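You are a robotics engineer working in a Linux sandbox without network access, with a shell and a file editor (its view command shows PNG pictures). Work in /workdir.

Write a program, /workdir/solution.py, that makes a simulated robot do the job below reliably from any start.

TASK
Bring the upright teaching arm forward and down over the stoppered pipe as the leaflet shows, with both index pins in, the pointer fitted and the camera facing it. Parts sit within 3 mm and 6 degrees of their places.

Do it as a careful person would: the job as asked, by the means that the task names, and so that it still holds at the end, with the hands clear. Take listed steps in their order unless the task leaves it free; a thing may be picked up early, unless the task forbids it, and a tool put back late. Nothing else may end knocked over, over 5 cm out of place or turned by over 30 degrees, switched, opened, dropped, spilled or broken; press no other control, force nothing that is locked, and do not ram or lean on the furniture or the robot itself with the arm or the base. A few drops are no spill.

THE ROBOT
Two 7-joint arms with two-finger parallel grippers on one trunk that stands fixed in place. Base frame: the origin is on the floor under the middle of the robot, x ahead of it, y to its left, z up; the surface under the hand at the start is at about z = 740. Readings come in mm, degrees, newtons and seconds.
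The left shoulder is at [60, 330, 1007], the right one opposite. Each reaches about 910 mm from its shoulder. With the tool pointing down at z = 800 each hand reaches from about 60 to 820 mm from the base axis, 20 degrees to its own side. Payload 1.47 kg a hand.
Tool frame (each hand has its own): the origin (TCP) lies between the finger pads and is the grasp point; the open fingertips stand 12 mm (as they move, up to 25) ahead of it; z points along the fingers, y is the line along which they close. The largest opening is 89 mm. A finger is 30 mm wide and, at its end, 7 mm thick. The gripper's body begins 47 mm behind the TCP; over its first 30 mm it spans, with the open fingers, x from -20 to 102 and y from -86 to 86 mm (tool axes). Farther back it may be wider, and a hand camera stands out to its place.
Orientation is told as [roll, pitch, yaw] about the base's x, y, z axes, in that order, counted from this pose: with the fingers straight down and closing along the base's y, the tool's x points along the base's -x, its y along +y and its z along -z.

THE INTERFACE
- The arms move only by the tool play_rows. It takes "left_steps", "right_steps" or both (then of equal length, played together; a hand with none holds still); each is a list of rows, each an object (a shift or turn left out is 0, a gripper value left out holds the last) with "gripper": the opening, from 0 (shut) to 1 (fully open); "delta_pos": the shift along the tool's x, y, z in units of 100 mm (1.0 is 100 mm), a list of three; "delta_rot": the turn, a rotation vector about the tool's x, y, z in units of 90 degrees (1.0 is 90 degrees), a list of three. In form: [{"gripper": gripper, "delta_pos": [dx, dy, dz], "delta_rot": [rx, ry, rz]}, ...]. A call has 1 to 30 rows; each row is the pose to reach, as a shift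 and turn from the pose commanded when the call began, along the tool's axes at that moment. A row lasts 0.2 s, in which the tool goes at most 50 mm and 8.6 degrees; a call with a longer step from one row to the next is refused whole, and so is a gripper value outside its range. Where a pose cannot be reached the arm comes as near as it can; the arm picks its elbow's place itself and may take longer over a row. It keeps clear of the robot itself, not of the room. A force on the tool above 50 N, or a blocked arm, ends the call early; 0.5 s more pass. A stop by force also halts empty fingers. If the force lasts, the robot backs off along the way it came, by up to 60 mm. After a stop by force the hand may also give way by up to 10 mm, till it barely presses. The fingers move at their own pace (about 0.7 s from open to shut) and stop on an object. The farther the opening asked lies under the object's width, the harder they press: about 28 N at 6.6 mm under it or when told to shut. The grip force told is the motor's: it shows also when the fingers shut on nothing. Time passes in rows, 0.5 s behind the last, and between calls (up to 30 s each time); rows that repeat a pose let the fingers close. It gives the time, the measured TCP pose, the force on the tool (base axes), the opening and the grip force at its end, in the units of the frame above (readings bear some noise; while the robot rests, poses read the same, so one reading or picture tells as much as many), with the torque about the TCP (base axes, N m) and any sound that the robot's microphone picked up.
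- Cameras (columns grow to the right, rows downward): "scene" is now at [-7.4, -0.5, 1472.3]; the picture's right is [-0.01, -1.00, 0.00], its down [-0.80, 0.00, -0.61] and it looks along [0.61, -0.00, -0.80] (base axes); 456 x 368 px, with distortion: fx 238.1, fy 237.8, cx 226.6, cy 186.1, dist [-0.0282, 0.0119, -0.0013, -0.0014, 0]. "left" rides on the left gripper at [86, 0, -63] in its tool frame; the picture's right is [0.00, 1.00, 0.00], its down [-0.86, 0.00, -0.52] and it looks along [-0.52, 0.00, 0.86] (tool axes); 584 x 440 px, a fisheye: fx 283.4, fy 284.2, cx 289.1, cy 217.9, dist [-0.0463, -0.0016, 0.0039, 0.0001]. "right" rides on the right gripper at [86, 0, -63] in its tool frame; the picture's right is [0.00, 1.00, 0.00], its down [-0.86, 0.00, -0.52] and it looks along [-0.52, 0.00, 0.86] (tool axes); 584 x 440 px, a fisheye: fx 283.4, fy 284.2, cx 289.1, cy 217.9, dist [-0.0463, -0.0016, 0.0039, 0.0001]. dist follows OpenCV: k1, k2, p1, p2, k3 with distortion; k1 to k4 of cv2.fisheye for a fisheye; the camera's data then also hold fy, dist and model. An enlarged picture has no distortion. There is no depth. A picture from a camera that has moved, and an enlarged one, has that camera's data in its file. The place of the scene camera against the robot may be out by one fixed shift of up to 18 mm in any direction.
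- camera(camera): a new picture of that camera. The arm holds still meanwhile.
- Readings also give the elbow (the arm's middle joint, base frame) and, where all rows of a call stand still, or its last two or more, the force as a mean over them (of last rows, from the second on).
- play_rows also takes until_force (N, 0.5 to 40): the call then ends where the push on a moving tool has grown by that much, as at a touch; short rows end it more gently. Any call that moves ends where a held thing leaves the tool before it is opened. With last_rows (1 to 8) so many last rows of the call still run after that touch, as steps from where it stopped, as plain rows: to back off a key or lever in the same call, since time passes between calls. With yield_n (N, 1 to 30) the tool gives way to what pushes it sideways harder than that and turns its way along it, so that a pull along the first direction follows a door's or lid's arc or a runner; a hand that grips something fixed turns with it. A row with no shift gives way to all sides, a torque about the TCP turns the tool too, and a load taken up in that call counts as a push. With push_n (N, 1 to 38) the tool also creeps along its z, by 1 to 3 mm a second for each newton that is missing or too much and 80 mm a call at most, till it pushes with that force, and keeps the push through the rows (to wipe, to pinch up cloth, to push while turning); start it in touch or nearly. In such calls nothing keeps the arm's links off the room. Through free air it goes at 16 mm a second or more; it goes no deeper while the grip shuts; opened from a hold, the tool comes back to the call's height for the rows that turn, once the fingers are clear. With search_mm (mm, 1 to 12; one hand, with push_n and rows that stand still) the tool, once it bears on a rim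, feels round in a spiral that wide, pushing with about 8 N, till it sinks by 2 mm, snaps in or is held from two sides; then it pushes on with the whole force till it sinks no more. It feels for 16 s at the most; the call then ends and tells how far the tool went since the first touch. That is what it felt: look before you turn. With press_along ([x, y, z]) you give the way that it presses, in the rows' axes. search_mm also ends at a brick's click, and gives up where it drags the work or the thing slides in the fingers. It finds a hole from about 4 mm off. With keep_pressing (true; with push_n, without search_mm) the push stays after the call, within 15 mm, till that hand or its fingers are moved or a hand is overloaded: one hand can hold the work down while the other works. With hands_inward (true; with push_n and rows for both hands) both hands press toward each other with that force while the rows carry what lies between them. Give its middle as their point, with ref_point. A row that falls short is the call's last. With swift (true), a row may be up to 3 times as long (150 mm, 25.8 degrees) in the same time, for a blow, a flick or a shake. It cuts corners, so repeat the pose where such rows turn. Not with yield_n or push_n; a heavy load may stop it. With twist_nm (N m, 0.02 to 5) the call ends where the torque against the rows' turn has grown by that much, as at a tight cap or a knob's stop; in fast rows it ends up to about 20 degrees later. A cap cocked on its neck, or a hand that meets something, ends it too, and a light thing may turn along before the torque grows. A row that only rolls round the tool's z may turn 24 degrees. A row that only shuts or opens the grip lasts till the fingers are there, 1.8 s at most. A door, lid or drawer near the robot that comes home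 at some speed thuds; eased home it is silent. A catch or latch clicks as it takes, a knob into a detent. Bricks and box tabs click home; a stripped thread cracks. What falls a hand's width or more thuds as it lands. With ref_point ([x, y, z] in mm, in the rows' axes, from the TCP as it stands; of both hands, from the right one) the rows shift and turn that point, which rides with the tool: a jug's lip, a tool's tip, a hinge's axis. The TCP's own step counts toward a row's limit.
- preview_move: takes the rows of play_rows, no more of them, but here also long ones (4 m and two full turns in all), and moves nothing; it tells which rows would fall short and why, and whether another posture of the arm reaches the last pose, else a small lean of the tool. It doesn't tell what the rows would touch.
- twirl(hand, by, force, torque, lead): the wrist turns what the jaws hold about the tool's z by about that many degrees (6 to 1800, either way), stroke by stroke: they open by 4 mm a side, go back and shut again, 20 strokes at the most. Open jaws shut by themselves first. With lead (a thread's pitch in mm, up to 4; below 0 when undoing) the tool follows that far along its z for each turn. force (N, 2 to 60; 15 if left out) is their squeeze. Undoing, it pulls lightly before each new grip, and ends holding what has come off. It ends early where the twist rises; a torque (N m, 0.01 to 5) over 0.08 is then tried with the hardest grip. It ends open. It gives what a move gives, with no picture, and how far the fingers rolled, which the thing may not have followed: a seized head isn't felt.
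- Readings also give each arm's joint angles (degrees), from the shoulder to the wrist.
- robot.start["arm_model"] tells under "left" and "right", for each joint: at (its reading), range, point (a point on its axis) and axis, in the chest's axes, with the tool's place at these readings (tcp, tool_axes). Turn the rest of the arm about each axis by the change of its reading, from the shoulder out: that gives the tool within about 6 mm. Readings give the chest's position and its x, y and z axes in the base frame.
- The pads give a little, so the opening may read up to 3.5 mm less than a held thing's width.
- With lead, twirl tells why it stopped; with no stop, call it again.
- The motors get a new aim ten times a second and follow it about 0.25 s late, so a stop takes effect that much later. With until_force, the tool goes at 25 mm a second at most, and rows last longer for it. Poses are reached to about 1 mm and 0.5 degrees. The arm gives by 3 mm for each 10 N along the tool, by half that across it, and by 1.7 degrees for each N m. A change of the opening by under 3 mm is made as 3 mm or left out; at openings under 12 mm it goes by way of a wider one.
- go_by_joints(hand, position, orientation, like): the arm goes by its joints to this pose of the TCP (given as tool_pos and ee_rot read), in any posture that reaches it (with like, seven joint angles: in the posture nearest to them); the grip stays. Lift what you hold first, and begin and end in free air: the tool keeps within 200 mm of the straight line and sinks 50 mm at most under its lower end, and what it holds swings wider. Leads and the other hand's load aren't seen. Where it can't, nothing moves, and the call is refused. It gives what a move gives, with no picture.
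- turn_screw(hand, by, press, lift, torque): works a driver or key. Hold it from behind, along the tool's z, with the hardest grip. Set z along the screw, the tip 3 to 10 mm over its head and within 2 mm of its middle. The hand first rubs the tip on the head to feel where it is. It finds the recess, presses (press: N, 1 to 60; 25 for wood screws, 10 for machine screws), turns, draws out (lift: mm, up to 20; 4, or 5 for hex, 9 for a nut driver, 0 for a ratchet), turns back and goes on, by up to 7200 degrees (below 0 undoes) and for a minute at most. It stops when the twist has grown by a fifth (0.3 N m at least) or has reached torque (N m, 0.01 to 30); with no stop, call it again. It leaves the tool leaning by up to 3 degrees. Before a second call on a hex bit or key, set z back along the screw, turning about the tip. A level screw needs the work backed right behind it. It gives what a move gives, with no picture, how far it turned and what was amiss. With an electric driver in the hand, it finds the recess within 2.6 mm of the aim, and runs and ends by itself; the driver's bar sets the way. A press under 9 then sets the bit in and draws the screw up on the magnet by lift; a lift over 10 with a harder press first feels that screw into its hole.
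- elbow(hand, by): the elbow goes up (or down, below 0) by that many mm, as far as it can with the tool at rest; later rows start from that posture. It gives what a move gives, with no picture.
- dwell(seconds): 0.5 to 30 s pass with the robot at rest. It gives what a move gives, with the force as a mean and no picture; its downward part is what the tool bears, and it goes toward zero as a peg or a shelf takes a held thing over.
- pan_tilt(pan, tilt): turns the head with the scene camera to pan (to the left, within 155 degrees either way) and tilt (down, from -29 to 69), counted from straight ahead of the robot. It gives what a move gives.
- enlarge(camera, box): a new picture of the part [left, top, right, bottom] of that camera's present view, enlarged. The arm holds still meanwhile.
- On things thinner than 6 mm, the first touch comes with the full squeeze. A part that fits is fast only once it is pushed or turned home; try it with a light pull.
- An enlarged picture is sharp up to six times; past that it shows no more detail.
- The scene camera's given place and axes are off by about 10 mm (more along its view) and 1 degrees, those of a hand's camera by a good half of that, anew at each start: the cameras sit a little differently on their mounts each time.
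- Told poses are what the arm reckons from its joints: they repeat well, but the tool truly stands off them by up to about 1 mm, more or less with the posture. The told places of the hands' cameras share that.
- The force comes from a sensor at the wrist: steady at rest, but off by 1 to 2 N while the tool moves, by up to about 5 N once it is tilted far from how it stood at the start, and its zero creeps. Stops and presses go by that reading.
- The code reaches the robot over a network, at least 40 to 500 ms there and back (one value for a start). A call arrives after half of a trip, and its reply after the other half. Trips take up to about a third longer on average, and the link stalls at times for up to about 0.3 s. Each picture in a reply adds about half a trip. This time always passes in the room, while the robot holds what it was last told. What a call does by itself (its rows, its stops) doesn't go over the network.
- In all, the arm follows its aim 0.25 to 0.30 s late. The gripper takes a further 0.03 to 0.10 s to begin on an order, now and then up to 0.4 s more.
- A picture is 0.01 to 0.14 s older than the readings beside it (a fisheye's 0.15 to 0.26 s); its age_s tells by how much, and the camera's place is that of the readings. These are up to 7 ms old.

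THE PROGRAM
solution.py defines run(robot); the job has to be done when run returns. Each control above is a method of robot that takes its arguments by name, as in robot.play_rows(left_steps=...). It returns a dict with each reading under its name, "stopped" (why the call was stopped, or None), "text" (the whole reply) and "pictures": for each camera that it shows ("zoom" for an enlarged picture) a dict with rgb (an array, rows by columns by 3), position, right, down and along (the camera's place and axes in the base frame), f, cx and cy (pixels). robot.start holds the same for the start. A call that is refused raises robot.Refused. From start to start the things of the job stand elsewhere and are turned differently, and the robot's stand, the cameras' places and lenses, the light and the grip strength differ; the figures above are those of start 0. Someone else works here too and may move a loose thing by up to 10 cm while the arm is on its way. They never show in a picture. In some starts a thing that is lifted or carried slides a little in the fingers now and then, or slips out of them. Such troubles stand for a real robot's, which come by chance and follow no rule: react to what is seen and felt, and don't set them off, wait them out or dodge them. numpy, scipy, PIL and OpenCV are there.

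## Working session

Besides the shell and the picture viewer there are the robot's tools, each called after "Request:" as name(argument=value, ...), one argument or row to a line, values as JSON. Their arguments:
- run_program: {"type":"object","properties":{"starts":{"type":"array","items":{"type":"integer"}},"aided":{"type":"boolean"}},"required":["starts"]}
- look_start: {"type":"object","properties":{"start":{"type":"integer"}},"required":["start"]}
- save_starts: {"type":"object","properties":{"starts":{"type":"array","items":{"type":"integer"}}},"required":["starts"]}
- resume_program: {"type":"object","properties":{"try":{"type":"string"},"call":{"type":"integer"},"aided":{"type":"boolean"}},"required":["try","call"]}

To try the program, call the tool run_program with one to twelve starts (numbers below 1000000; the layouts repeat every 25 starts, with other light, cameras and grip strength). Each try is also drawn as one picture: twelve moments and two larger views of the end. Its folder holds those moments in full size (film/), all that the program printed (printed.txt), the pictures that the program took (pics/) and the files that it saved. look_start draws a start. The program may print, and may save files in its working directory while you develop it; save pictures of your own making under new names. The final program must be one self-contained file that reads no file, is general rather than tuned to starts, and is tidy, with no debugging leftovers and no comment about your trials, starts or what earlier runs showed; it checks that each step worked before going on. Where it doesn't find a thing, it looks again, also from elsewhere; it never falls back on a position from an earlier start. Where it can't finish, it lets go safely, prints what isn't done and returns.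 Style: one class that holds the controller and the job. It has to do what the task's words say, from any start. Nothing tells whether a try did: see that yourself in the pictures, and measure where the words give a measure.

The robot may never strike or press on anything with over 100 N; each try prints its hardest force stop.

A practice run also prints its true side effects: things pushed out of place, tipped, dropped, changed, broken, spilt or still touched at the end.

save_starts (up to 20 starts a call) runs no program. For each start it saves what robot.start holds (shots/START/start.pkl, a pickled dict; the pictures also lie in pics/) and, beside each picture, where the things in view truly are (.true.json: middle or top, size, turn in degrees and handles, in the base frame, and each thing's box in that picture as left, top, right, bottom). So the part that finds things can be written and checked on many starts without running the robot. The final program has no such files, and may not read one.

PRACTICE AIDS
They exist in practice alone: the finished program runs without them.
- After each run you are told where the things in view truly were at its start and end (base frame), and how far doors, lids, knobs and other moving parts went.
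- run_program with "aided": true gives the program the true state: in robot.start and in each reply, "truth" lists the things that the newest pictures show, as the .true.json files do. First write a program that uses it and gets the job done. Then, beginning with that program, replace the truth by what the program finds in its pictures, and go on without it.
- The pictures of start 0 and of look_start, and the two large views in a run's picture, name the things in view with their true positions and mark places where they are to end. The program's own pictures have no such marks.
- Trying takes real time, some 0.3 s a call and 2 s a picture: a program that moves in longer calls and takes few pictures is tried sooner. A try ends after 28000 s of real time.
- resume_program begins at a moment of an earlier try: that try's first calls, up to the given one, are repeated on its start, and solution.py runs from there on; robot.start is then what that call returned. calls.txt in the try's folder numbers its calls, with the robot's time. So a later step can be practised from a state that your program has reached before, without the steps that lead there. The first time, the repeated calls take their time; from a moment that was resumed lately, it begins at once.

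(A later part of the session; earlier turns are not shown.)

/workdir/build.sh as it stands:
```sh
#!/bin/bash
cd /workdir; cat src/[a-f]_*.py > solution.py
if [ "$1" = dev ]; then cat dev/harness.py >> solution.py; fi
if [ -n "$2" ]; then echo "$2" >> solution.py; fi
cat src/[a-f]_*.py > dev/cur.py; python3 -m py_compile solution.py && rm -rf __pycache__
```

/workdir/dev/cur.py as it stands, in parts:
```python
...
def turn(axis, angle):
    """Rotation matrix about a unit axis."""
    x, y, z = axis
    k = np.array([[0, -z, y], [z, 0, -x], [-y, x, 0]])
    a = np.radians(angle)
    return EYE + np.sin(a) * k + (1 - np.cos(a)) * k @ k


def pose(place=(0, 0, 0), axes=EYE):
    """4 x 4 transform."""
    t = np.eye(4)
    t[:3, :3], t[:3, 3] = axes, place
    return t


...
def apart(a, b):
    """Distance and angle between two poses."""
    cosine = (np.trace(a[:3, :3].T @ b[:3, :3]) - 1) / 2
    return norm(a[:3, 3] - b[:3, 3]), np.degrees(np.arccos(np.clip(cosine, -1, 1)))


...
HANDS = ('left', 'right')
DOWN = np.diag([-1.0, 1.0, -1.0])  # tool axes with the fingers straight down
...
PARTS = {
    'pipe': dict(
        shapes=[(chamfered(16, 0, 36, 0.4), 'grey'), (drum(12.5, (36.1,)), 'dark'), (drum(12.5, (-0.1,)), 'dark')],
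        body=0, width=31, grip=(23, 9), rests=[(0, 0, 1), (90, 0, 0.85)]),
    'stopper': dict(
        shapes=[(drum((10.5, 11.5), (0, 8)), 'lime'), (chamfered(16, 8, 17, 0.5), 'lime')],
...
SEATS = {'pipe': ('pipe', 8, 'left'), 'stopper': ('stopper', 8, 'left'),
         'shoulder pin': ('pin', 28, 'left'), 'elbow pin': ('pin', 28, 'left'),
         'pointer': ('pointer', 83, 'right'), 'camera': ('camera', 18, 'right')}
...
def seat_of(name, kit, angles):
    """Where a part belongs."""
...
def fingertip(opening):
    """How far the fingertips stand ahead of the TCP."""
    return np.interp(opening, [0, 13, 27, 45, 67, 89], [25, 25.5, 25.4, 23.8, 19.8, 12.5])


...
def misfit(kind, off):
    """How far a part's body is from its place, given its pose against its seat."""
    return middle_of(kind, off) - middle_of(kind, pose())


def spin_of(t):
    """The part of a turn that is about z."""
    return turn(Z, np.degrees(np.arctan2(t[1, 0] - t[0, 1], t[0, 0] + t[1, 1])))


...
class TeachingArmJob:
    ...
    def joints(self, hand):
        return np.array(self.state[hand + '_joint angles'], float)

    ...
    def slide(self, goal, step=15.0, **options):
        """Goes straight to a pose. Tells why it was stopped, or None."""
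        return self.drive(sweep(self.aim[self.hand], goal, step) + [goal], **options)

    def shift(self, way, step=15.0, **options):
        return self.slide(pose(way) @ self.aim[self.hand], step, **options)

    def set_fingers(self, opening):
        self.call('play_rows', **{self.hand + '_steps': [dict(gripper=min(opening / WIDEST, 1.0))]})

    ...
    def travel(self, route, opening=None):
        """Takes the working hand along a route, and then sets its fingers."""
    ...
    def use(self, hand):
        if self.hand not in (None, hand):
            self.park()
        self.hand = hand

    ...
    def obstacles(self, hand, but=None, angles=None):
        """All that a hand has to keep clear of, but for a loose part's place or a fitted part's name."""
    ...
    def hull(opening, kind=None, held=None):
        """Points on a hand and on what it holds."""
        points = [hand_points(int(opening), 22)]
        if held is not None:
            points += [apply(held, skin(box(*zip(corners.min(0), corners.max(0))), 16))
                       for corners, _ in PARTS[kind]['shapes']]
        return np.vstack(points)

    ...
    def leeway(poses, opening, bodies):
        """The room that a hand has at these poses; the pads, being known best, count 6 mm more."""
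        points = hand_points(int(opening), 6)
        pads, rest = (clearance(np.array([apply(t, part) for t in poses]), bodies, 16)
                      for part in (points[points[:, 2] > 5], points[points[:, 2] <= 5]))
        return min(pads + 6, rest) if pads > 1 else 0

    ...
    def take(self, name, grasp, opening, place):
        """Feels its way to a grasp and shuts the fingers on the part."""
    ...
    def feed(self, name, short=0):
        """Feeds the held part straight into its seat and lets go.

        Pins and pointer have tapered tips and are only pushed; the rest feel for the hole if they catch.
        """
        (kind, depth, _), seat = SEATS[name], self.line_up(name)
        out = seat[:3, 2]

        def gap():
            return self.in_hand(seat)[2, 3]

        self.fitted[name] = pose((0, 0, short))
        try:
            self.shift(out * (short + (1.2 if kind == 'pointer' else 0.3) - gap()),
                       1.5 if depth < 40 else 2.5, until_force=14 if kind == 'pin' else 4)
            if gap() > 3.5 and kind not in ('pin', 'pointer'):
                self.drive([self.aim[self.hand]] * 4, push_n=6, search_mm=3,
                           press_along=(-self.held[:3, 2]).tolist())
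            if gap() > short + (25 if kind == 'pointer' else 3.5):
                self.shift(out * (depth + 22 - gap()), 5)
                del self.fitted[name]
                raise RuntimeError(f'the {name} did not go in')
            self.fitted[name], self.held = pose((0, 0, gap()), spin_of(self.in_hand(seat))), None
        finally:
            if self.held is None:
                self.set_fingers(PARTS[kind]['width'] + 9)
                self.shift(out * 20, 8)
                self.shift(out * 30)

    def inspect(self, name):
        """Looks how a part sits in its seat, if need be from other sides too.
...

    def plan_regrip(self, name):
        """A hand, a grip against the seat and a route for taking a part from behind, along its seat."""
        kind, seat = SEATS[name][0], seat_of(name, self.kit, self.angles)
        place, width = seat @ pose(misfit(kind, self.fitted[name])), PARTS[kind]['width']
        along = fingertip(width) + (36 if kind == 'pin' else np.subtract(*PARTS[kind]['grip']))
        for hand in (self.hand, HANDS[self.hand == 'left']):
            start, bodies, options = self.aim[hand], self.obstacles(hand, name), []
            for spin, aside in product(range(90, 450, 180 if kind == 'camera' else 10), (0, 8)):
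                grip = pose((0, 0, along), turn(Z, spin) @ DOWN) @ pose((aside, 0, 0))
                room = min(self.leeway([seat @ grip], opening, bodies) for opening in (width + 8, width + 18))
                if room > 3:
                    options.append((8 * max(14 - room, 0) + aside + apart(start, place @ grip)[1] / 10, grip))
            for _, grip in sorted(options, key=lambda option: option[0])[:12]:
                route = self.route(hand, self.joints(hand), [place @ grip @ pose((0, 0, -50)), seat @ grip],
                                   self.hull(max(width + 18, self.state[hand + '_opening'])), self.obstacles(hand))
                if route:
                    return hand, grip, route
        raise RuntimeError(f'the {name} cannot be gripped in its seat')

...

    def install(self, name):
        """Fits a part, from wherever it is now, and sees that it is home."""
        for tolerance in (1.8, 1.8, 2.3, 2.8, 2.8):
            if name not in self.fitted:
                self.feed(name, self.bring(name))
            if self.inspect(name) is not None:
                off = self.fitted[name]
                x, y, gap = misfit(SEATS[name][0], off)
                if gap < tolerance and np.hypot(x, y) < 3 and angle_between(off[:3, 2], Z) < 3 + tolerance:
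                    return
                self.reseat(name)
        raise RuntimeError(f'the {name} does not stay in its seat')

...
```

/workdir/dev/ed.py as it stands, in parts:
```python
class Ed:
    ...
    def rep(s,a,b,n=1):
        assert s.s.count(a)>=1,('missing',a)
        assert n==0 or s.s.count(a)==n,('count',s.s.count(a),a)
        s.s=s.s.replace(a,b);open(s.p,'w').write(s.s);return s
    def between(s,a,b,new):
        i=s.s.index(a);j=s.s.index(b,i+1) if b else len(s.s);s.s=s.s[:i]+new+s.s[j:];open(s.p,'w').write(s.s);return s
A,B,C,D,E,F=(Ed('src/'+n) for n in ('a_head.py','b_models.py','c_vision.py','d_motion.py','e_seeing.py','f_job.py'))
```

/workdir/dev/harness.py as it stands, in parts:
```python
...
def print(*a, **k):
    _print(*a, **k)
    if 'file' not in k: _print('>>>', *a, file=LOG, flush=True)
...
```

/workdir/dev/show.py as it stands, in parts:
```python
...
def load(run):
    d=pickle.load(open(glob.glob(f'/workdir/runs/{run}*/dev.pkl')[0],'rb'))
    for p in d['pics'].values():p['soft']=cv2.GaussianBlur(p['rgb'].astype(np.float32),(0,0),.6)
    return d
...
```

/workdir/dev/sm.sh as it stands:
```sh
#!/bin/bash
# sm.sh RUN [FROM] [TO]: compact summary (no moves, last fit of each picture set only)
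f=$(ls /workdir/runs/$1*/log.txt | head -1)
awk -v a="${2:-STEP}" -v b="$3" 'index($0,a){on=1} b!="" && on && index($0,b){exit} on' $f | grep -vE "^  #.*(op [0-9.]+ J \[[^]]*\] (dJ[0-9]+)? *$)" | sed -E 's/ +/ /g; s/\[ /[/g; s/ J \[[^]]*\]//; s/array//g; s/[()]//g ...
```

View /workdir/m.png

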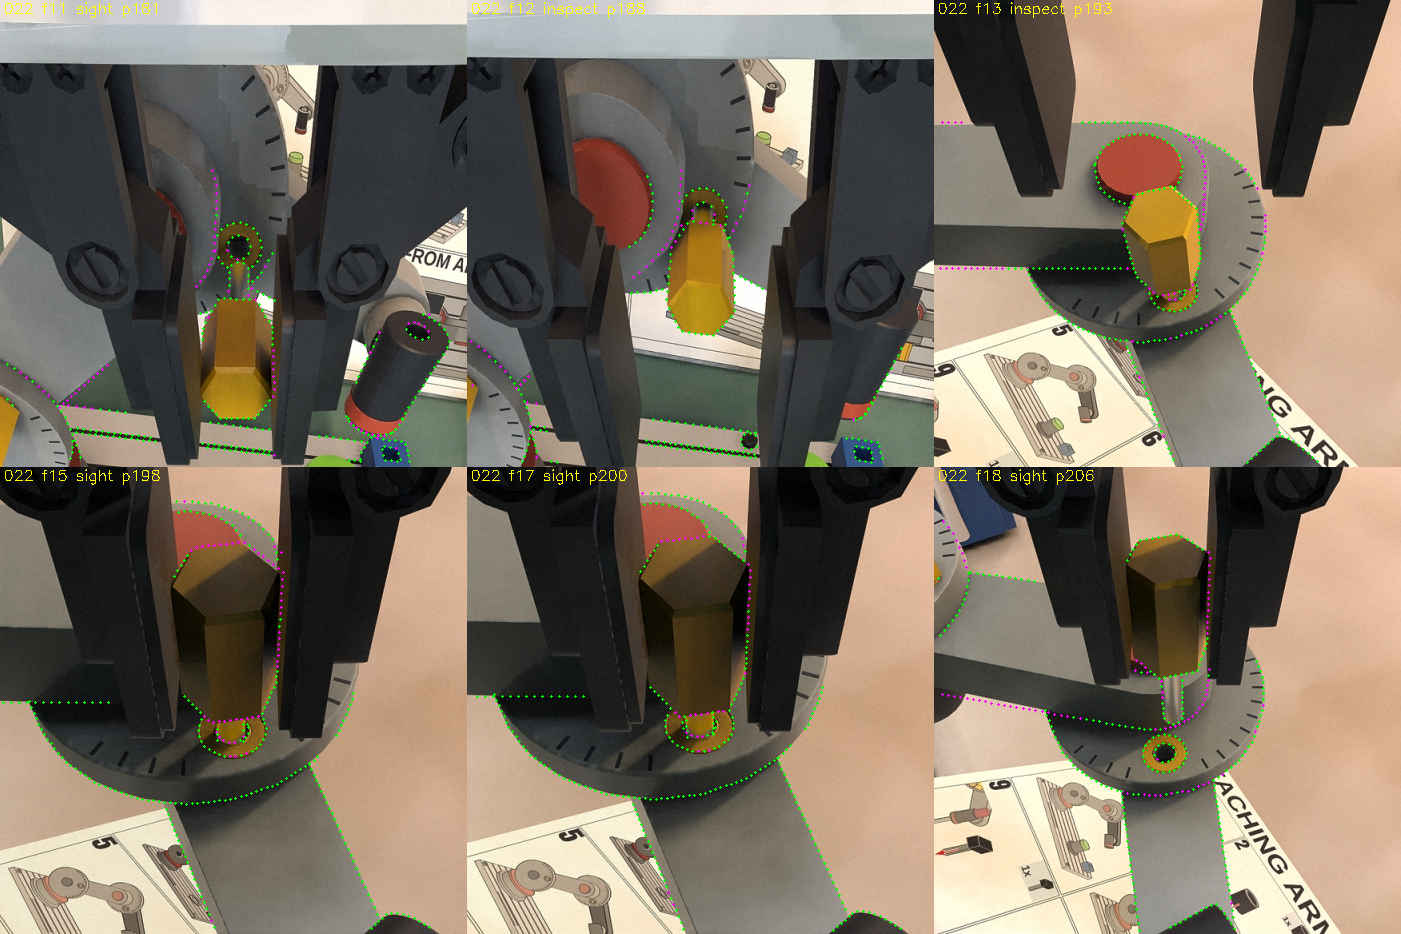

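```bash
cd /workdir && grep -h "stopped in row" runs/022*/log.txt | cut -c100-400 | head -3; sed -n 195,212p runs/022*/calls.txt | cut -c1-260; python3 - <<'X'
import json,glob
f=sorted(glob.glob('shots/9/pics/*scene.true.json')+glob.glob('shots/9/*scene.true.json'))[0]
for t in json.load(open(f)) if isinstance(json.load(open(f)),list) else json.load(open(f))['things']: print(t)
X
grep -n "push\|elbow" dev/e[5-8].py | head -30
```

```text
18.4 J [60, 34, -10, 116, -123, 66, 28]  stopped in row 9 (left hand): the force on the tool changed by as much as was asked; the commanded pose now lies on the row's line, as far along as th 
18.4 J [60, 37, -8, 113, -119, 71, 37]  stopped in row 19 (left hand): the force on the tool changed by as much as was asked; the commanded pose now lies on the row's line, as far along as t 
17.9 J [61, 37, -10, 112, -116, 71, 46]  stopped in row 19 (left hand): the force on the tool changed by as much as was asked; the commanded pose now lies on the row's line, as far along as t 
195 316.9 s play_rows
196 317.9 s play_rows
197 319.0 s play_rows
198 319.1 s enlarge
199 320.6 s play_rows
200 320.7 s enlarge
201 322.1 s play_rows
202 323.2 s play_rows
203 325.7 s play_rows
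204 328.1 s play_rows
205 329.5 s go_by_joints
206 329.6 s enlarge
207 331.2 s play_rows
208 331.4 s enlarge
209 332.8 s play_rows
210 334.5 s play_rows
211 338.9 s play_rows
212 341.4 s play_rows
{'name': 'index pin', 'centre': [443.0, -35.0, 748.0], 'size': [19.0, 16.0, 56.0], 'yaw': -111.0, 'tilt': 90, 'foot_top_z': [740.0, 756.0], 'box': [189, 198, 196, 212]}
{'name': 'index pin', 'centre': [460.0, 37.0, 748.0], 'size': [19.0, 16.0, 56.0], 'yaw': -62.0, 'tilt': 90, 'foot_top_z': [740.0, 756.0], 'box': [169, 199, 180, 211]}
{'name': 'practice pipe', 'centre': [617.0, 221.0, 758.0], 'size': [32.0, 30.0, 36.0], 'yaw': -75.0, 'tilt': 0, 'foot_top_z': [740.0, 776.0], 'box': [116, 174, 128, 186]}
{'name': 'pipe stopper', 'centre': [674.0, 174.0, 748.0], 'size': [32.0, 32.0, 17.0], 'yaw': 9.0, 'tilt': 0, 'foot_top_z': [740.0, 757.0], 'box': [130, 165, 138, 171]}
{'name': 'mast camera', 'centre': [678.0, -274.0, 752.0], 'size': [24.0, 48.0, 70.0], 'yaw': 43.0, 'tilt': 90, 'foot_top_z': [740.0, 764.0], 'box': [227, 141, 244, 152]}
{'name': 'teach pointer', 'centre': [524.0, -294.0, 797.0], 'size': [18.0, 18.0, 105.0], 'yaw': -68.0, 'tilt': 1, 'foot_top_z': [744.0, 849.0], 'box': [251, 156, 257, 172]}
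{'name': 'teaching wrist', 'centre': [627.0, 60.0, 1039.0], 'handles': [[623.0, 60.0, 1052.0]], 'moves': 'turns', 'axis': [1.0, 0.0, 0.0], 'pivot': [623.0, 60.0, 1032.0], 'now': -0.0, 'shut_open': [-10.0, 95.0], 'box': [136, 105, 148, 120]}
{'name': 'teaching forearm', 'centre': [657.0, 60.0, 973.0], 'handles': [[655.0, 60.0, 997.0]], 'moves': 'turns', 'axis': [1.0, 0.0, 0.0], 'pivot': [623.0, 60.0, 932.0], 'now': -0.0, 'shut_open': [-10.0, 95.0], 'box': [138, 103, 154, 128]}
{'name': 'teaching upper arm', 'centre': [628.0, 60.0, 896.0], 'handles': [[623.0, 60.0, 877.0]], 'moves': 'turns', 'axis': [1.0, 0.0, 0.0], 'pivot': [623.0, 60.0, 822.0], 'now': -0.0, 'shut_open': [-10.0, 55.0], 'box': [138, 126, 163, 157]}
{'name': 'yellow hose plug', 'centre': [468.0, -609.0, 747.0], 'size': [15.0, 17.0, 39.0], 'yaw': 90.0, 'tilt': 90, 'foot_top_z': [740.0, 755.0], 'box': [322, 167, 331, 172]}
{'name': 'green hose plug', 'centre': [510.0, -585.0, 747.0], 'size': [15.0, 17.0, 39.0], 'yaw': 90.0, 'tilt': 90, 'foot_top_z': [740.0, 755.0], 'box': [312, 161, 321, 165]}
{'name': 'blue hose plug', 'centre': [552.0, -609.0, 747.0], 'size': [15.0, 17.0, 39.0], 'yaw': 90.0, 'tilt': 90, 'foot_top_z': [740.0, 755.0], 'box': [313, 153, 321, 157]}
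{'name': 'red hose plug', 'centre': [594.0, -585.0, 747.0], 'size': [15.0, 17.0, 39.0], 'yaw': 90.0, 'tilt': 90, 'foot_top_z': [740.0, 755.0], 'box': [304, 147, 312, 151]}
dev/e5.py:15:    b.move(h,ring+[0,0,36+26-4],R,v=1.5,until_force=4);push(b,h,10);b.grip(h,.55);b.move(h,ring+[0,0,130],R);seen(b,'pipe stopper');b.snap(h,[200,200,380,380])
```

```bash
cd /workdir && export OMP_NUM_THREADS=1 && python3 dev/show.py 022 s1.2 c2 p188 p193 p206 p222
```

```text
(no output)
```

View /workdir/m.png

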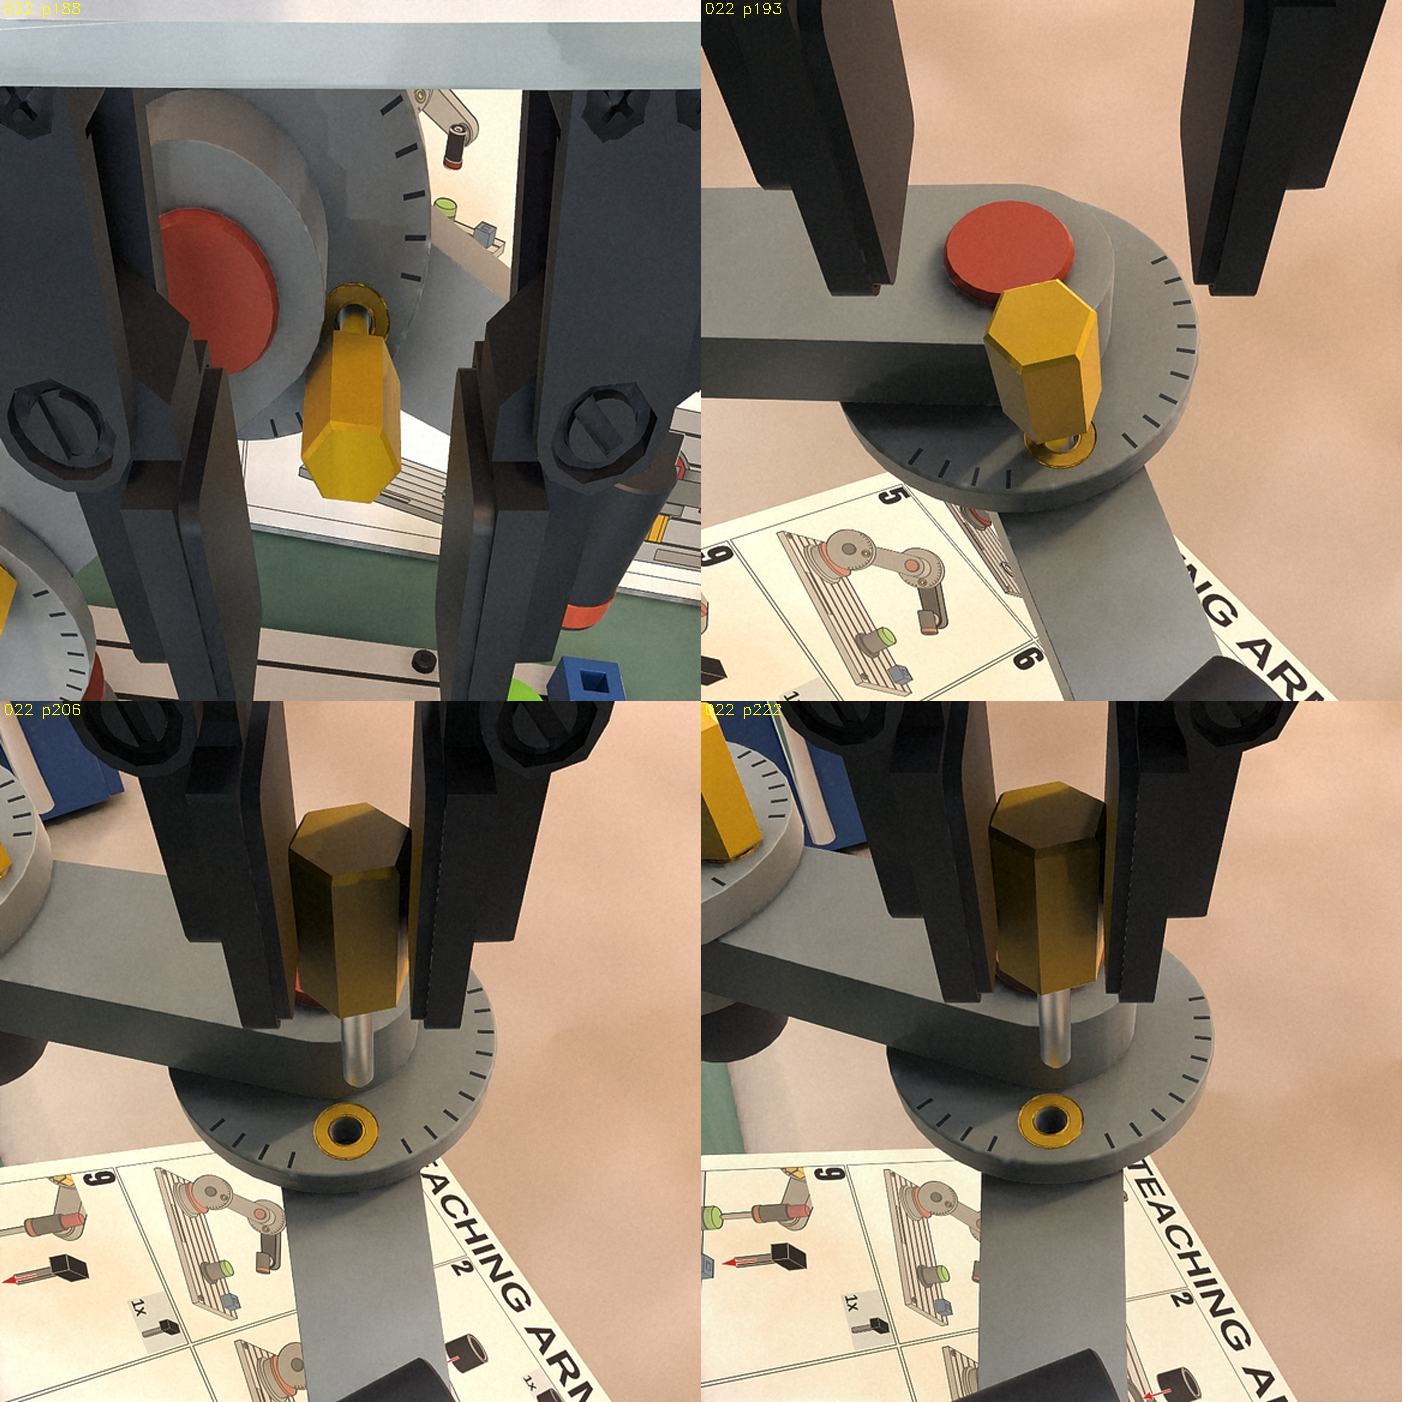

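```bash
cd /workdir && python3 - <<'X'
exec(open('dev/ed.py').read())
F.between("    def plan_regrip(self, name):", "    def install(self, name):", '''    def return_to(self, name, grips, openings):
        """Brings a hand to behind a part that is not home, for the handiest of some poses against its seat.

        Gives that pose.
        """
        kind, seat = SEATS[name][0], seat_of(name, self.kit, self.angles)
        behind = seat @ pose(misfit(kind, self.fitted[name]) + 45 * Z)
        for hand in (self.hand, HANDS[self.hand == 'left']):
            bodies, options = self.obstacles(hand, name), []
            for grip in grips:
                room = min(self.leeway([seat @ grip], opening, bodies) for opening in openings)
                if room > 3:
                    options.append((8 * max(14 - room, 0) + apart(self.aim[hand], behind @ grip)[1] / 5, grip))
            points = self.hull(max(*openings, self.state[hand + '_opening']))
            for _, grip in sorted(options, key=lambda option: option[0])[:12]:
                route = self.route(hand, self.joints(hand), [behind @ grip, seat @ grip], points, self.obstacles(hand))
                if route:
                    self.use(hand)
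                    self.travel(route)
                    return grip
        raise RuntimeError(f'the {name} cannot be reached in its seat')

    def press(self, name):
        """Pushes a pin home with the side of the shut fingers, rising so as to lift its drooping knob."""
        side = pose((0, -18, 71), np.c_[Z, X, Y])
        grip = self.return_to(name, [pose(axes=turn(Z, spin)) @ side for spin in range(0, 360, 10)], [0])
        seat = self.inspect(name)
        if seat is not None:
            out, home, gap = seat[:3, 2], seat @ grip, self.fitted[name][2, 3] + 4
            self.set_fingers(0)
            self.slide(pose((out - 0.4 * Z) * gap) @ home, 6, until_force=6)
            self.slide(pose(-out) @ home, 1.5, until_force=5)
            self.fitted[name] = pose(axes=spin_of(self.fitted[name]))
            self.shift(out * 45, 8)
            self.set_fingers(35)

    def reseat(self, name):
        """Takes hold of a part that is not home, from behind, and feeds it in."""
        kind, depth, _ = SEATS[name]
        width, (along, inset) = PARTS[kind]['width'], PARTS[kind]['grip']
        grips = [pose((0, 0, fingertip(width) + along - inset), turn(Z, spin) @ DOWN) @ pose((aside, 0, 0))
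                 for aside, spin in product((0, 6), range(90, 450, 180 if kind == 'camera' else 10))]
        grip = self.return_to(name, grips, (width + 8, width + 18))
        self.set_fingers(width + 18)
        seat = self.inspect(name)
        if seat is None:
            return
        off = self.fitted[name]
        entered = off[2, 3] < depth - 3
        place = seat @ pose(misfit(kind, off) * (Z if entered else 1))
        self.take(name, place @ grip, width + 18, place)
        del self.fitted[name]
        if not entered:
            self.shift(seat[:3, 2] * 20, 5)
        self.feed(name)

''')
F.rep("                self.reseat(name)\n", "                (self.press if SEATS[name][0] == 'pin' else self.reseat)(name)\n")
F.rep("until_force=14 if kind == 'pin' else 4)", "until_force=6 if kind == 'pin' else 4)")
X
cat dev/ed.py; python3 -c "
import numpy as np
X,Y,Z=np.eye(3);print(np.linalg.det(np.c_[Z,X,Y]))"; ./build.sh dev "RESUME=('020',164)"
```

```text
class Ed:
    def __init__(s,p):s.p='/workdir/'+p;s.s=open(s.p).read()
    def rep(s,a,b,n=1):
        assert s.s.count(a)>=1,('missing',a)
        assert n==0 or s.s.count(a)==n,('count',s.s.count(a),a)
        s.s=s.s.replace(a,b);open(s.p,'w').write(s.s);return s
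    def between(s,a,b,new):
        i=s.s.index(a);j=s.s.index(b,i+1) if b else len(s.s);s.s=s.s[:i]+new+s.s[j:];open(s.p,'w').write(s.s);return s
A,B,C,D,E,F=(Ed('src/'+n) for n in ('a_head.py','b_models.py','c_vision.py','d_motion.py','e_seeing.py','f_job.py'))
1.0
```

Request:
resume_program(
  try="020_start9",
  call=164,
  aided=true,
)

```text
start 9: the program ran to its end; ended at 481 s after 133 calls; force stops 0; side effects: none; picture: runs/023_start9/film.png
truly, at the start (base frame, mm): index pin middle [443.0, -35.0, 748.0], turned -111.0 degrees; index pin middle [460.0, 37.0, 748.0], turned -62.0 degrees; practice pipe middle [617.0, 221.0, 758.0], turned -75.0 degrees; pipe stopper middle [674.0, 174.0, 748.0], turned 9.0 degrees; mast camera middle [678.0, -274.0, 752.0], turned 43.0 degrees; teach pointer middle [524.0, -294.0, 797.0], turned -68.0 degrees; teaching wrist middle [627.0, 60.0, 1039.0], turned to -0.0 degrees (shut -10.0, open 95.0); teaching forearm middle [657.0, 60.0, 973.0], turned to -0.0 degrees (shut -10.0, open 95.0); teaching upper arm middle [628.0, 60.0, 896.0], turned to -0.0 degrees (shut -10.0, open 55.0); yellow hose plug middle [468.0, -609.0, 747.0], turned 90.0 degrees; green hose plug middle [510.0, -585.0, 747.0], turned 90.0 degrees; blue hose plug middle [552.0, -609.0, 747.0], turned 90.0 degrees; red hose plug middle [594.0, -585.0, 747.0], turned 90.0 degrees
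truly, at the end (base frame, mm): index pin middle [634.0, -39.0, 895.0], turned -90.0 degrees; index pin middle [600.0, 41.0, 845.0], turned -90.0 degrees; practice pipe middle [623.0, -104.0, 770.0], turned -61.0 degrees; pipe stopper middle [623.0, -104.0, 788.0], turned 8.0 degrees; mast camera middle [668.0, -154.0, 787.0], turned -90.0 degrees; teach pointer middle [623.0, -105.0, 852.0], turned -70.0 degrees
truly, parts that move: teaching wrist turns from -10 (shut) to 95 (open) degrees: -0 at the start, -0 to 70.5 on the way, 70.5 at the end; teaching forearm turns from -10 (shut) to 95 (open) degrees: -0 at the start, -0 to 70 on the way, 70 at the end; teaching upper arm turns from -10 (shut) to 55 (open) degrees: -0 at the start, -0 to 40.4 on the way, 40.4 at the end
The teaching arm is set up.
real 100s, robot 481s, 297 calls
```

```bash
cd /workdir && dev/sm.sh 023 | cut -c1-200 | head -90
```

```text
STEP install shoulder pin call 164
 fit1 inspect [165] ['pin' [0  0.4 0.1 1.1 -1.5 0.7]] kit [0.3 0.4 1.1] [40 69.7 70.6] share [87.5 87.5 0 0 0 ]
 inspect shoulder pin [-1.1 -1  0.4] [-1.5 -1.1] TRUE [[443 -35 748] -111 90 [600 41 845] -90 92] [40 69.7 70.4]
STEP install elbow pin call 165
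 pick elbow pin 'left' [-0.3 -1  0 ] 0 0 40 0.2s
 fit4 examine [169] ['pin' [0.3 -0.7 0  0  0.1 4.6]] share [75 0 0 0 0]
 examine pin [443.3 -35.2 748.5] [-0.9 0.3 0 ] [0 0 1] TRUE [[443 -35 748] -111 90 [600 41 845] -90 92]
 pick elbow pin 'left' [0.3 0.9 0 ] 0 0 40 0.2s
 fit7 examine [172] ['pin' [0.4 -0.1 0  0  -0.1 4.3]] share [76.7 0 0 0 0 ]
 examine pin [444.4 -34.7 748.6] [-0.9 0.4 0 ] [0 0 1] TRUE [[443 -35 748] -111 90 [600 41 845] -90 92]
 fit9 sight [179] ['pin' [-0.1 0  -0.1 -0.1 -0.8 0.7]] kit [1 0.8 0.7] [40 69.7 70.2] share [71.2 86.7 54.5 33.3 72.2]
 fit11 sight [181] ['pin' [0  0.1 0  -0.3 -0.3 0 ]] kit [0.6 0.7 0.6] [40 69.8 70 ] share [69.4 83.5 44.9 41.7 69.7]
 fit12 inspect [188] ['pin' [0  -0.1 1.7 3.5 0.3 -4.5]] kit [0.7 0.5 0.7] [40 69.8 69.7] share [74.5 86.3 48.4 54.5 75 ]
 inspect elbow pin [0.8 -2.6 15.3] [0.2 -3.5] TRUE [[620 -39 894] -91 95 [600 41 845] -90 92] [40.1 69.7 70.4]
 fit13 inspect [190] ['pin' [-0.2 -0.1 -0.4 0.6 -0.3 -0.4]] kit [0.3 0.6 0.1] [40.1 69.8 69.3] share [70.8 87.3 51.8 54.5 62.5]
 inspect elbow pin [0.9 -2.9 15.1] [-0.2 -4.1] TRUE [[620 -39 894] -91 95 [600 41 845] -90 92] [40.1 69.7 70.4]
 fit14 inspect [196] ['pin' [-0.2 -0.1 -0.3 1.3 -0.4 2.7]] kit [0.5 0.5 0.8] [40 70 69.7] share [73.2 79.5 49.3 57.1 78.3]
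 inspect elbow pin [0.5 -1.2 0.2] [-0.4 -1.3] TRUE [[634 -39 895] -90 92 [600 41 845] -90 92] [40.2 69.8 70.4]
STEP true_up call 196
 fit15 measure [202 203 204 205] kit [-1.6 0.2 0.4] [40.2 69.9 71 ] share [67.6 61.7 85.6 68.4] TRUE [40.2 69.8 70.4]
STEP install pointer call 205
 pick pointer 'right' [0.3 1  0 ] 0 0 40 0.4s
 fit16 examine [208] ['pointer' [-0.7 0.2 0  -0.9 0.6 0 ]] share [80.9 0 0 0 0 ]
 examine pointer [524.5 -293  796.8] [0 0 1] [0 1 0] TRUE [[524 -294 797] -68 1]
 fit18 sight [216] ['pointer' [0.3 0.1 0.2 0.2 -0.1 0 ]] kit [0.1 0.4 0 ] [40.1 69.8 70.8] share [72.6 91.4 49.3 86.7 86.5]
 fit20 sight [218] ['pointer' [0  0  0.1 -0.1 0.2 -0.1]] kit [-0.2 -0.3 -0.1] [40 69.9 70.6] share [69 93.5 59.3 87.7 86.2]
 fit21 inspect [226] ['pointer' [-0.3 -0.4 -1.7 0.3 -0.2 0 ]] kit [0 -0.2 0 ] [40.2 70 70.8] share [79.7 97.2 61.9 91.5 79 ]
 inspect pointer [-0.4 0.1 0.2] [-0.2 0.3] TRUE [[623 -105 852] -70 1] [40.4 70 70.5]
STEP true_up call 226
 fit22 measure [230 231 232 233] kit [-1.6 0.5 0.8] [40.4 70.1 70.9] share [74.4 60.7 87.2 68.5] TRUE [40.4 70 70.5]
STEP install camera call 233
 pick camera 'right' [-0.7 0.7 0 ] -20 0 59 0.7s
 fit25 examine [238] ['camera' [-0.2 0.4 -0.1 -0.1 0.1 7.7]] share [89.1 0 0 0 0 ]
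 examine camera [677.4 -272.8 751.3] [0.7 0.7 0 ] [0 0 1] TRUE [[678 -274 752] 43 90]
 fit27 sight [248] ['camera' [-0.7 0.3 0.2 0.1 -0.5 0.2]] share [83.3 0 0 0 0 ]
 #250 t403 pl r 14 {uf2.5} [380.2 -19.9 768.6] [0 -20 15] F [0.2 0.7 -0.1] op 48 TOUCH10
 pick camera 'right' [0.3 -1  0 ] -20 0 70 0.5s
 fit30 examine [257] ['camera' [-2.3 0.4 -0.1 0  0  9.6]] share [70.8 0 0 0 0 ]
 examine camera [357.7 -26.5 751.2] [1  0.3 0 ] [0 0 1] TRUE [[359 -26 752] 15 90]
 fit32 sight [266] ['camera' [-0.7 -0.1 0.2 -0.1 0  0.1]] share [92.2 0 0 0 0 ]
 #268 t435 pl r 14 {uf2.5} [368.9 -9.4 802.7] [0 70 150] F [3.6 3.3 0.7] op 48 TOUCH14
 pick camera 'right' [-0.5 -0.9 0 ] 0 0 70 0.4s
 fit35 examine [276] ['camera' [0  -0.1 -0.1 0  -0.1 10 ]] share [87.5 0 0 0 0 ]
 examine camera [383.2 -18.2 775.2] [0 0 1] [-0.9 0.5 0 ] TRUE [[384 -18 775] -30 0]
 fit37 sight [286] ['camera' [-0.4 0.3 0.4 -0.3 0  0.5]] kit [-1.3 0.4 -0.5] [40.4 70.1 70.9] share [93.4 80.6 0 0 0 ]
 fit39 sight [288] ['camera' [-0.1 0  0.1 0  0.1 0.1]] kit [-0.8 0.3 0.1] [40.4 70.1 70.9] share [96.9 82.8 0 0 0 ]
 fit40 inspect [295] ['camera' [-0.4 0.5 -2.2 -1.5 -0.8 -0.2]] kit [-0.9 -0.2 0.1] [40.3 70.1 71.2] share [86.7 86.5 0 0 53.3]
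 inspect camera [-0.2 1.9 -2.1] [-0.8 1.5] TRUE [[668 -154 787] -90 0] [40.4 70 70.5]
>>> The teaching arm is set up.
```

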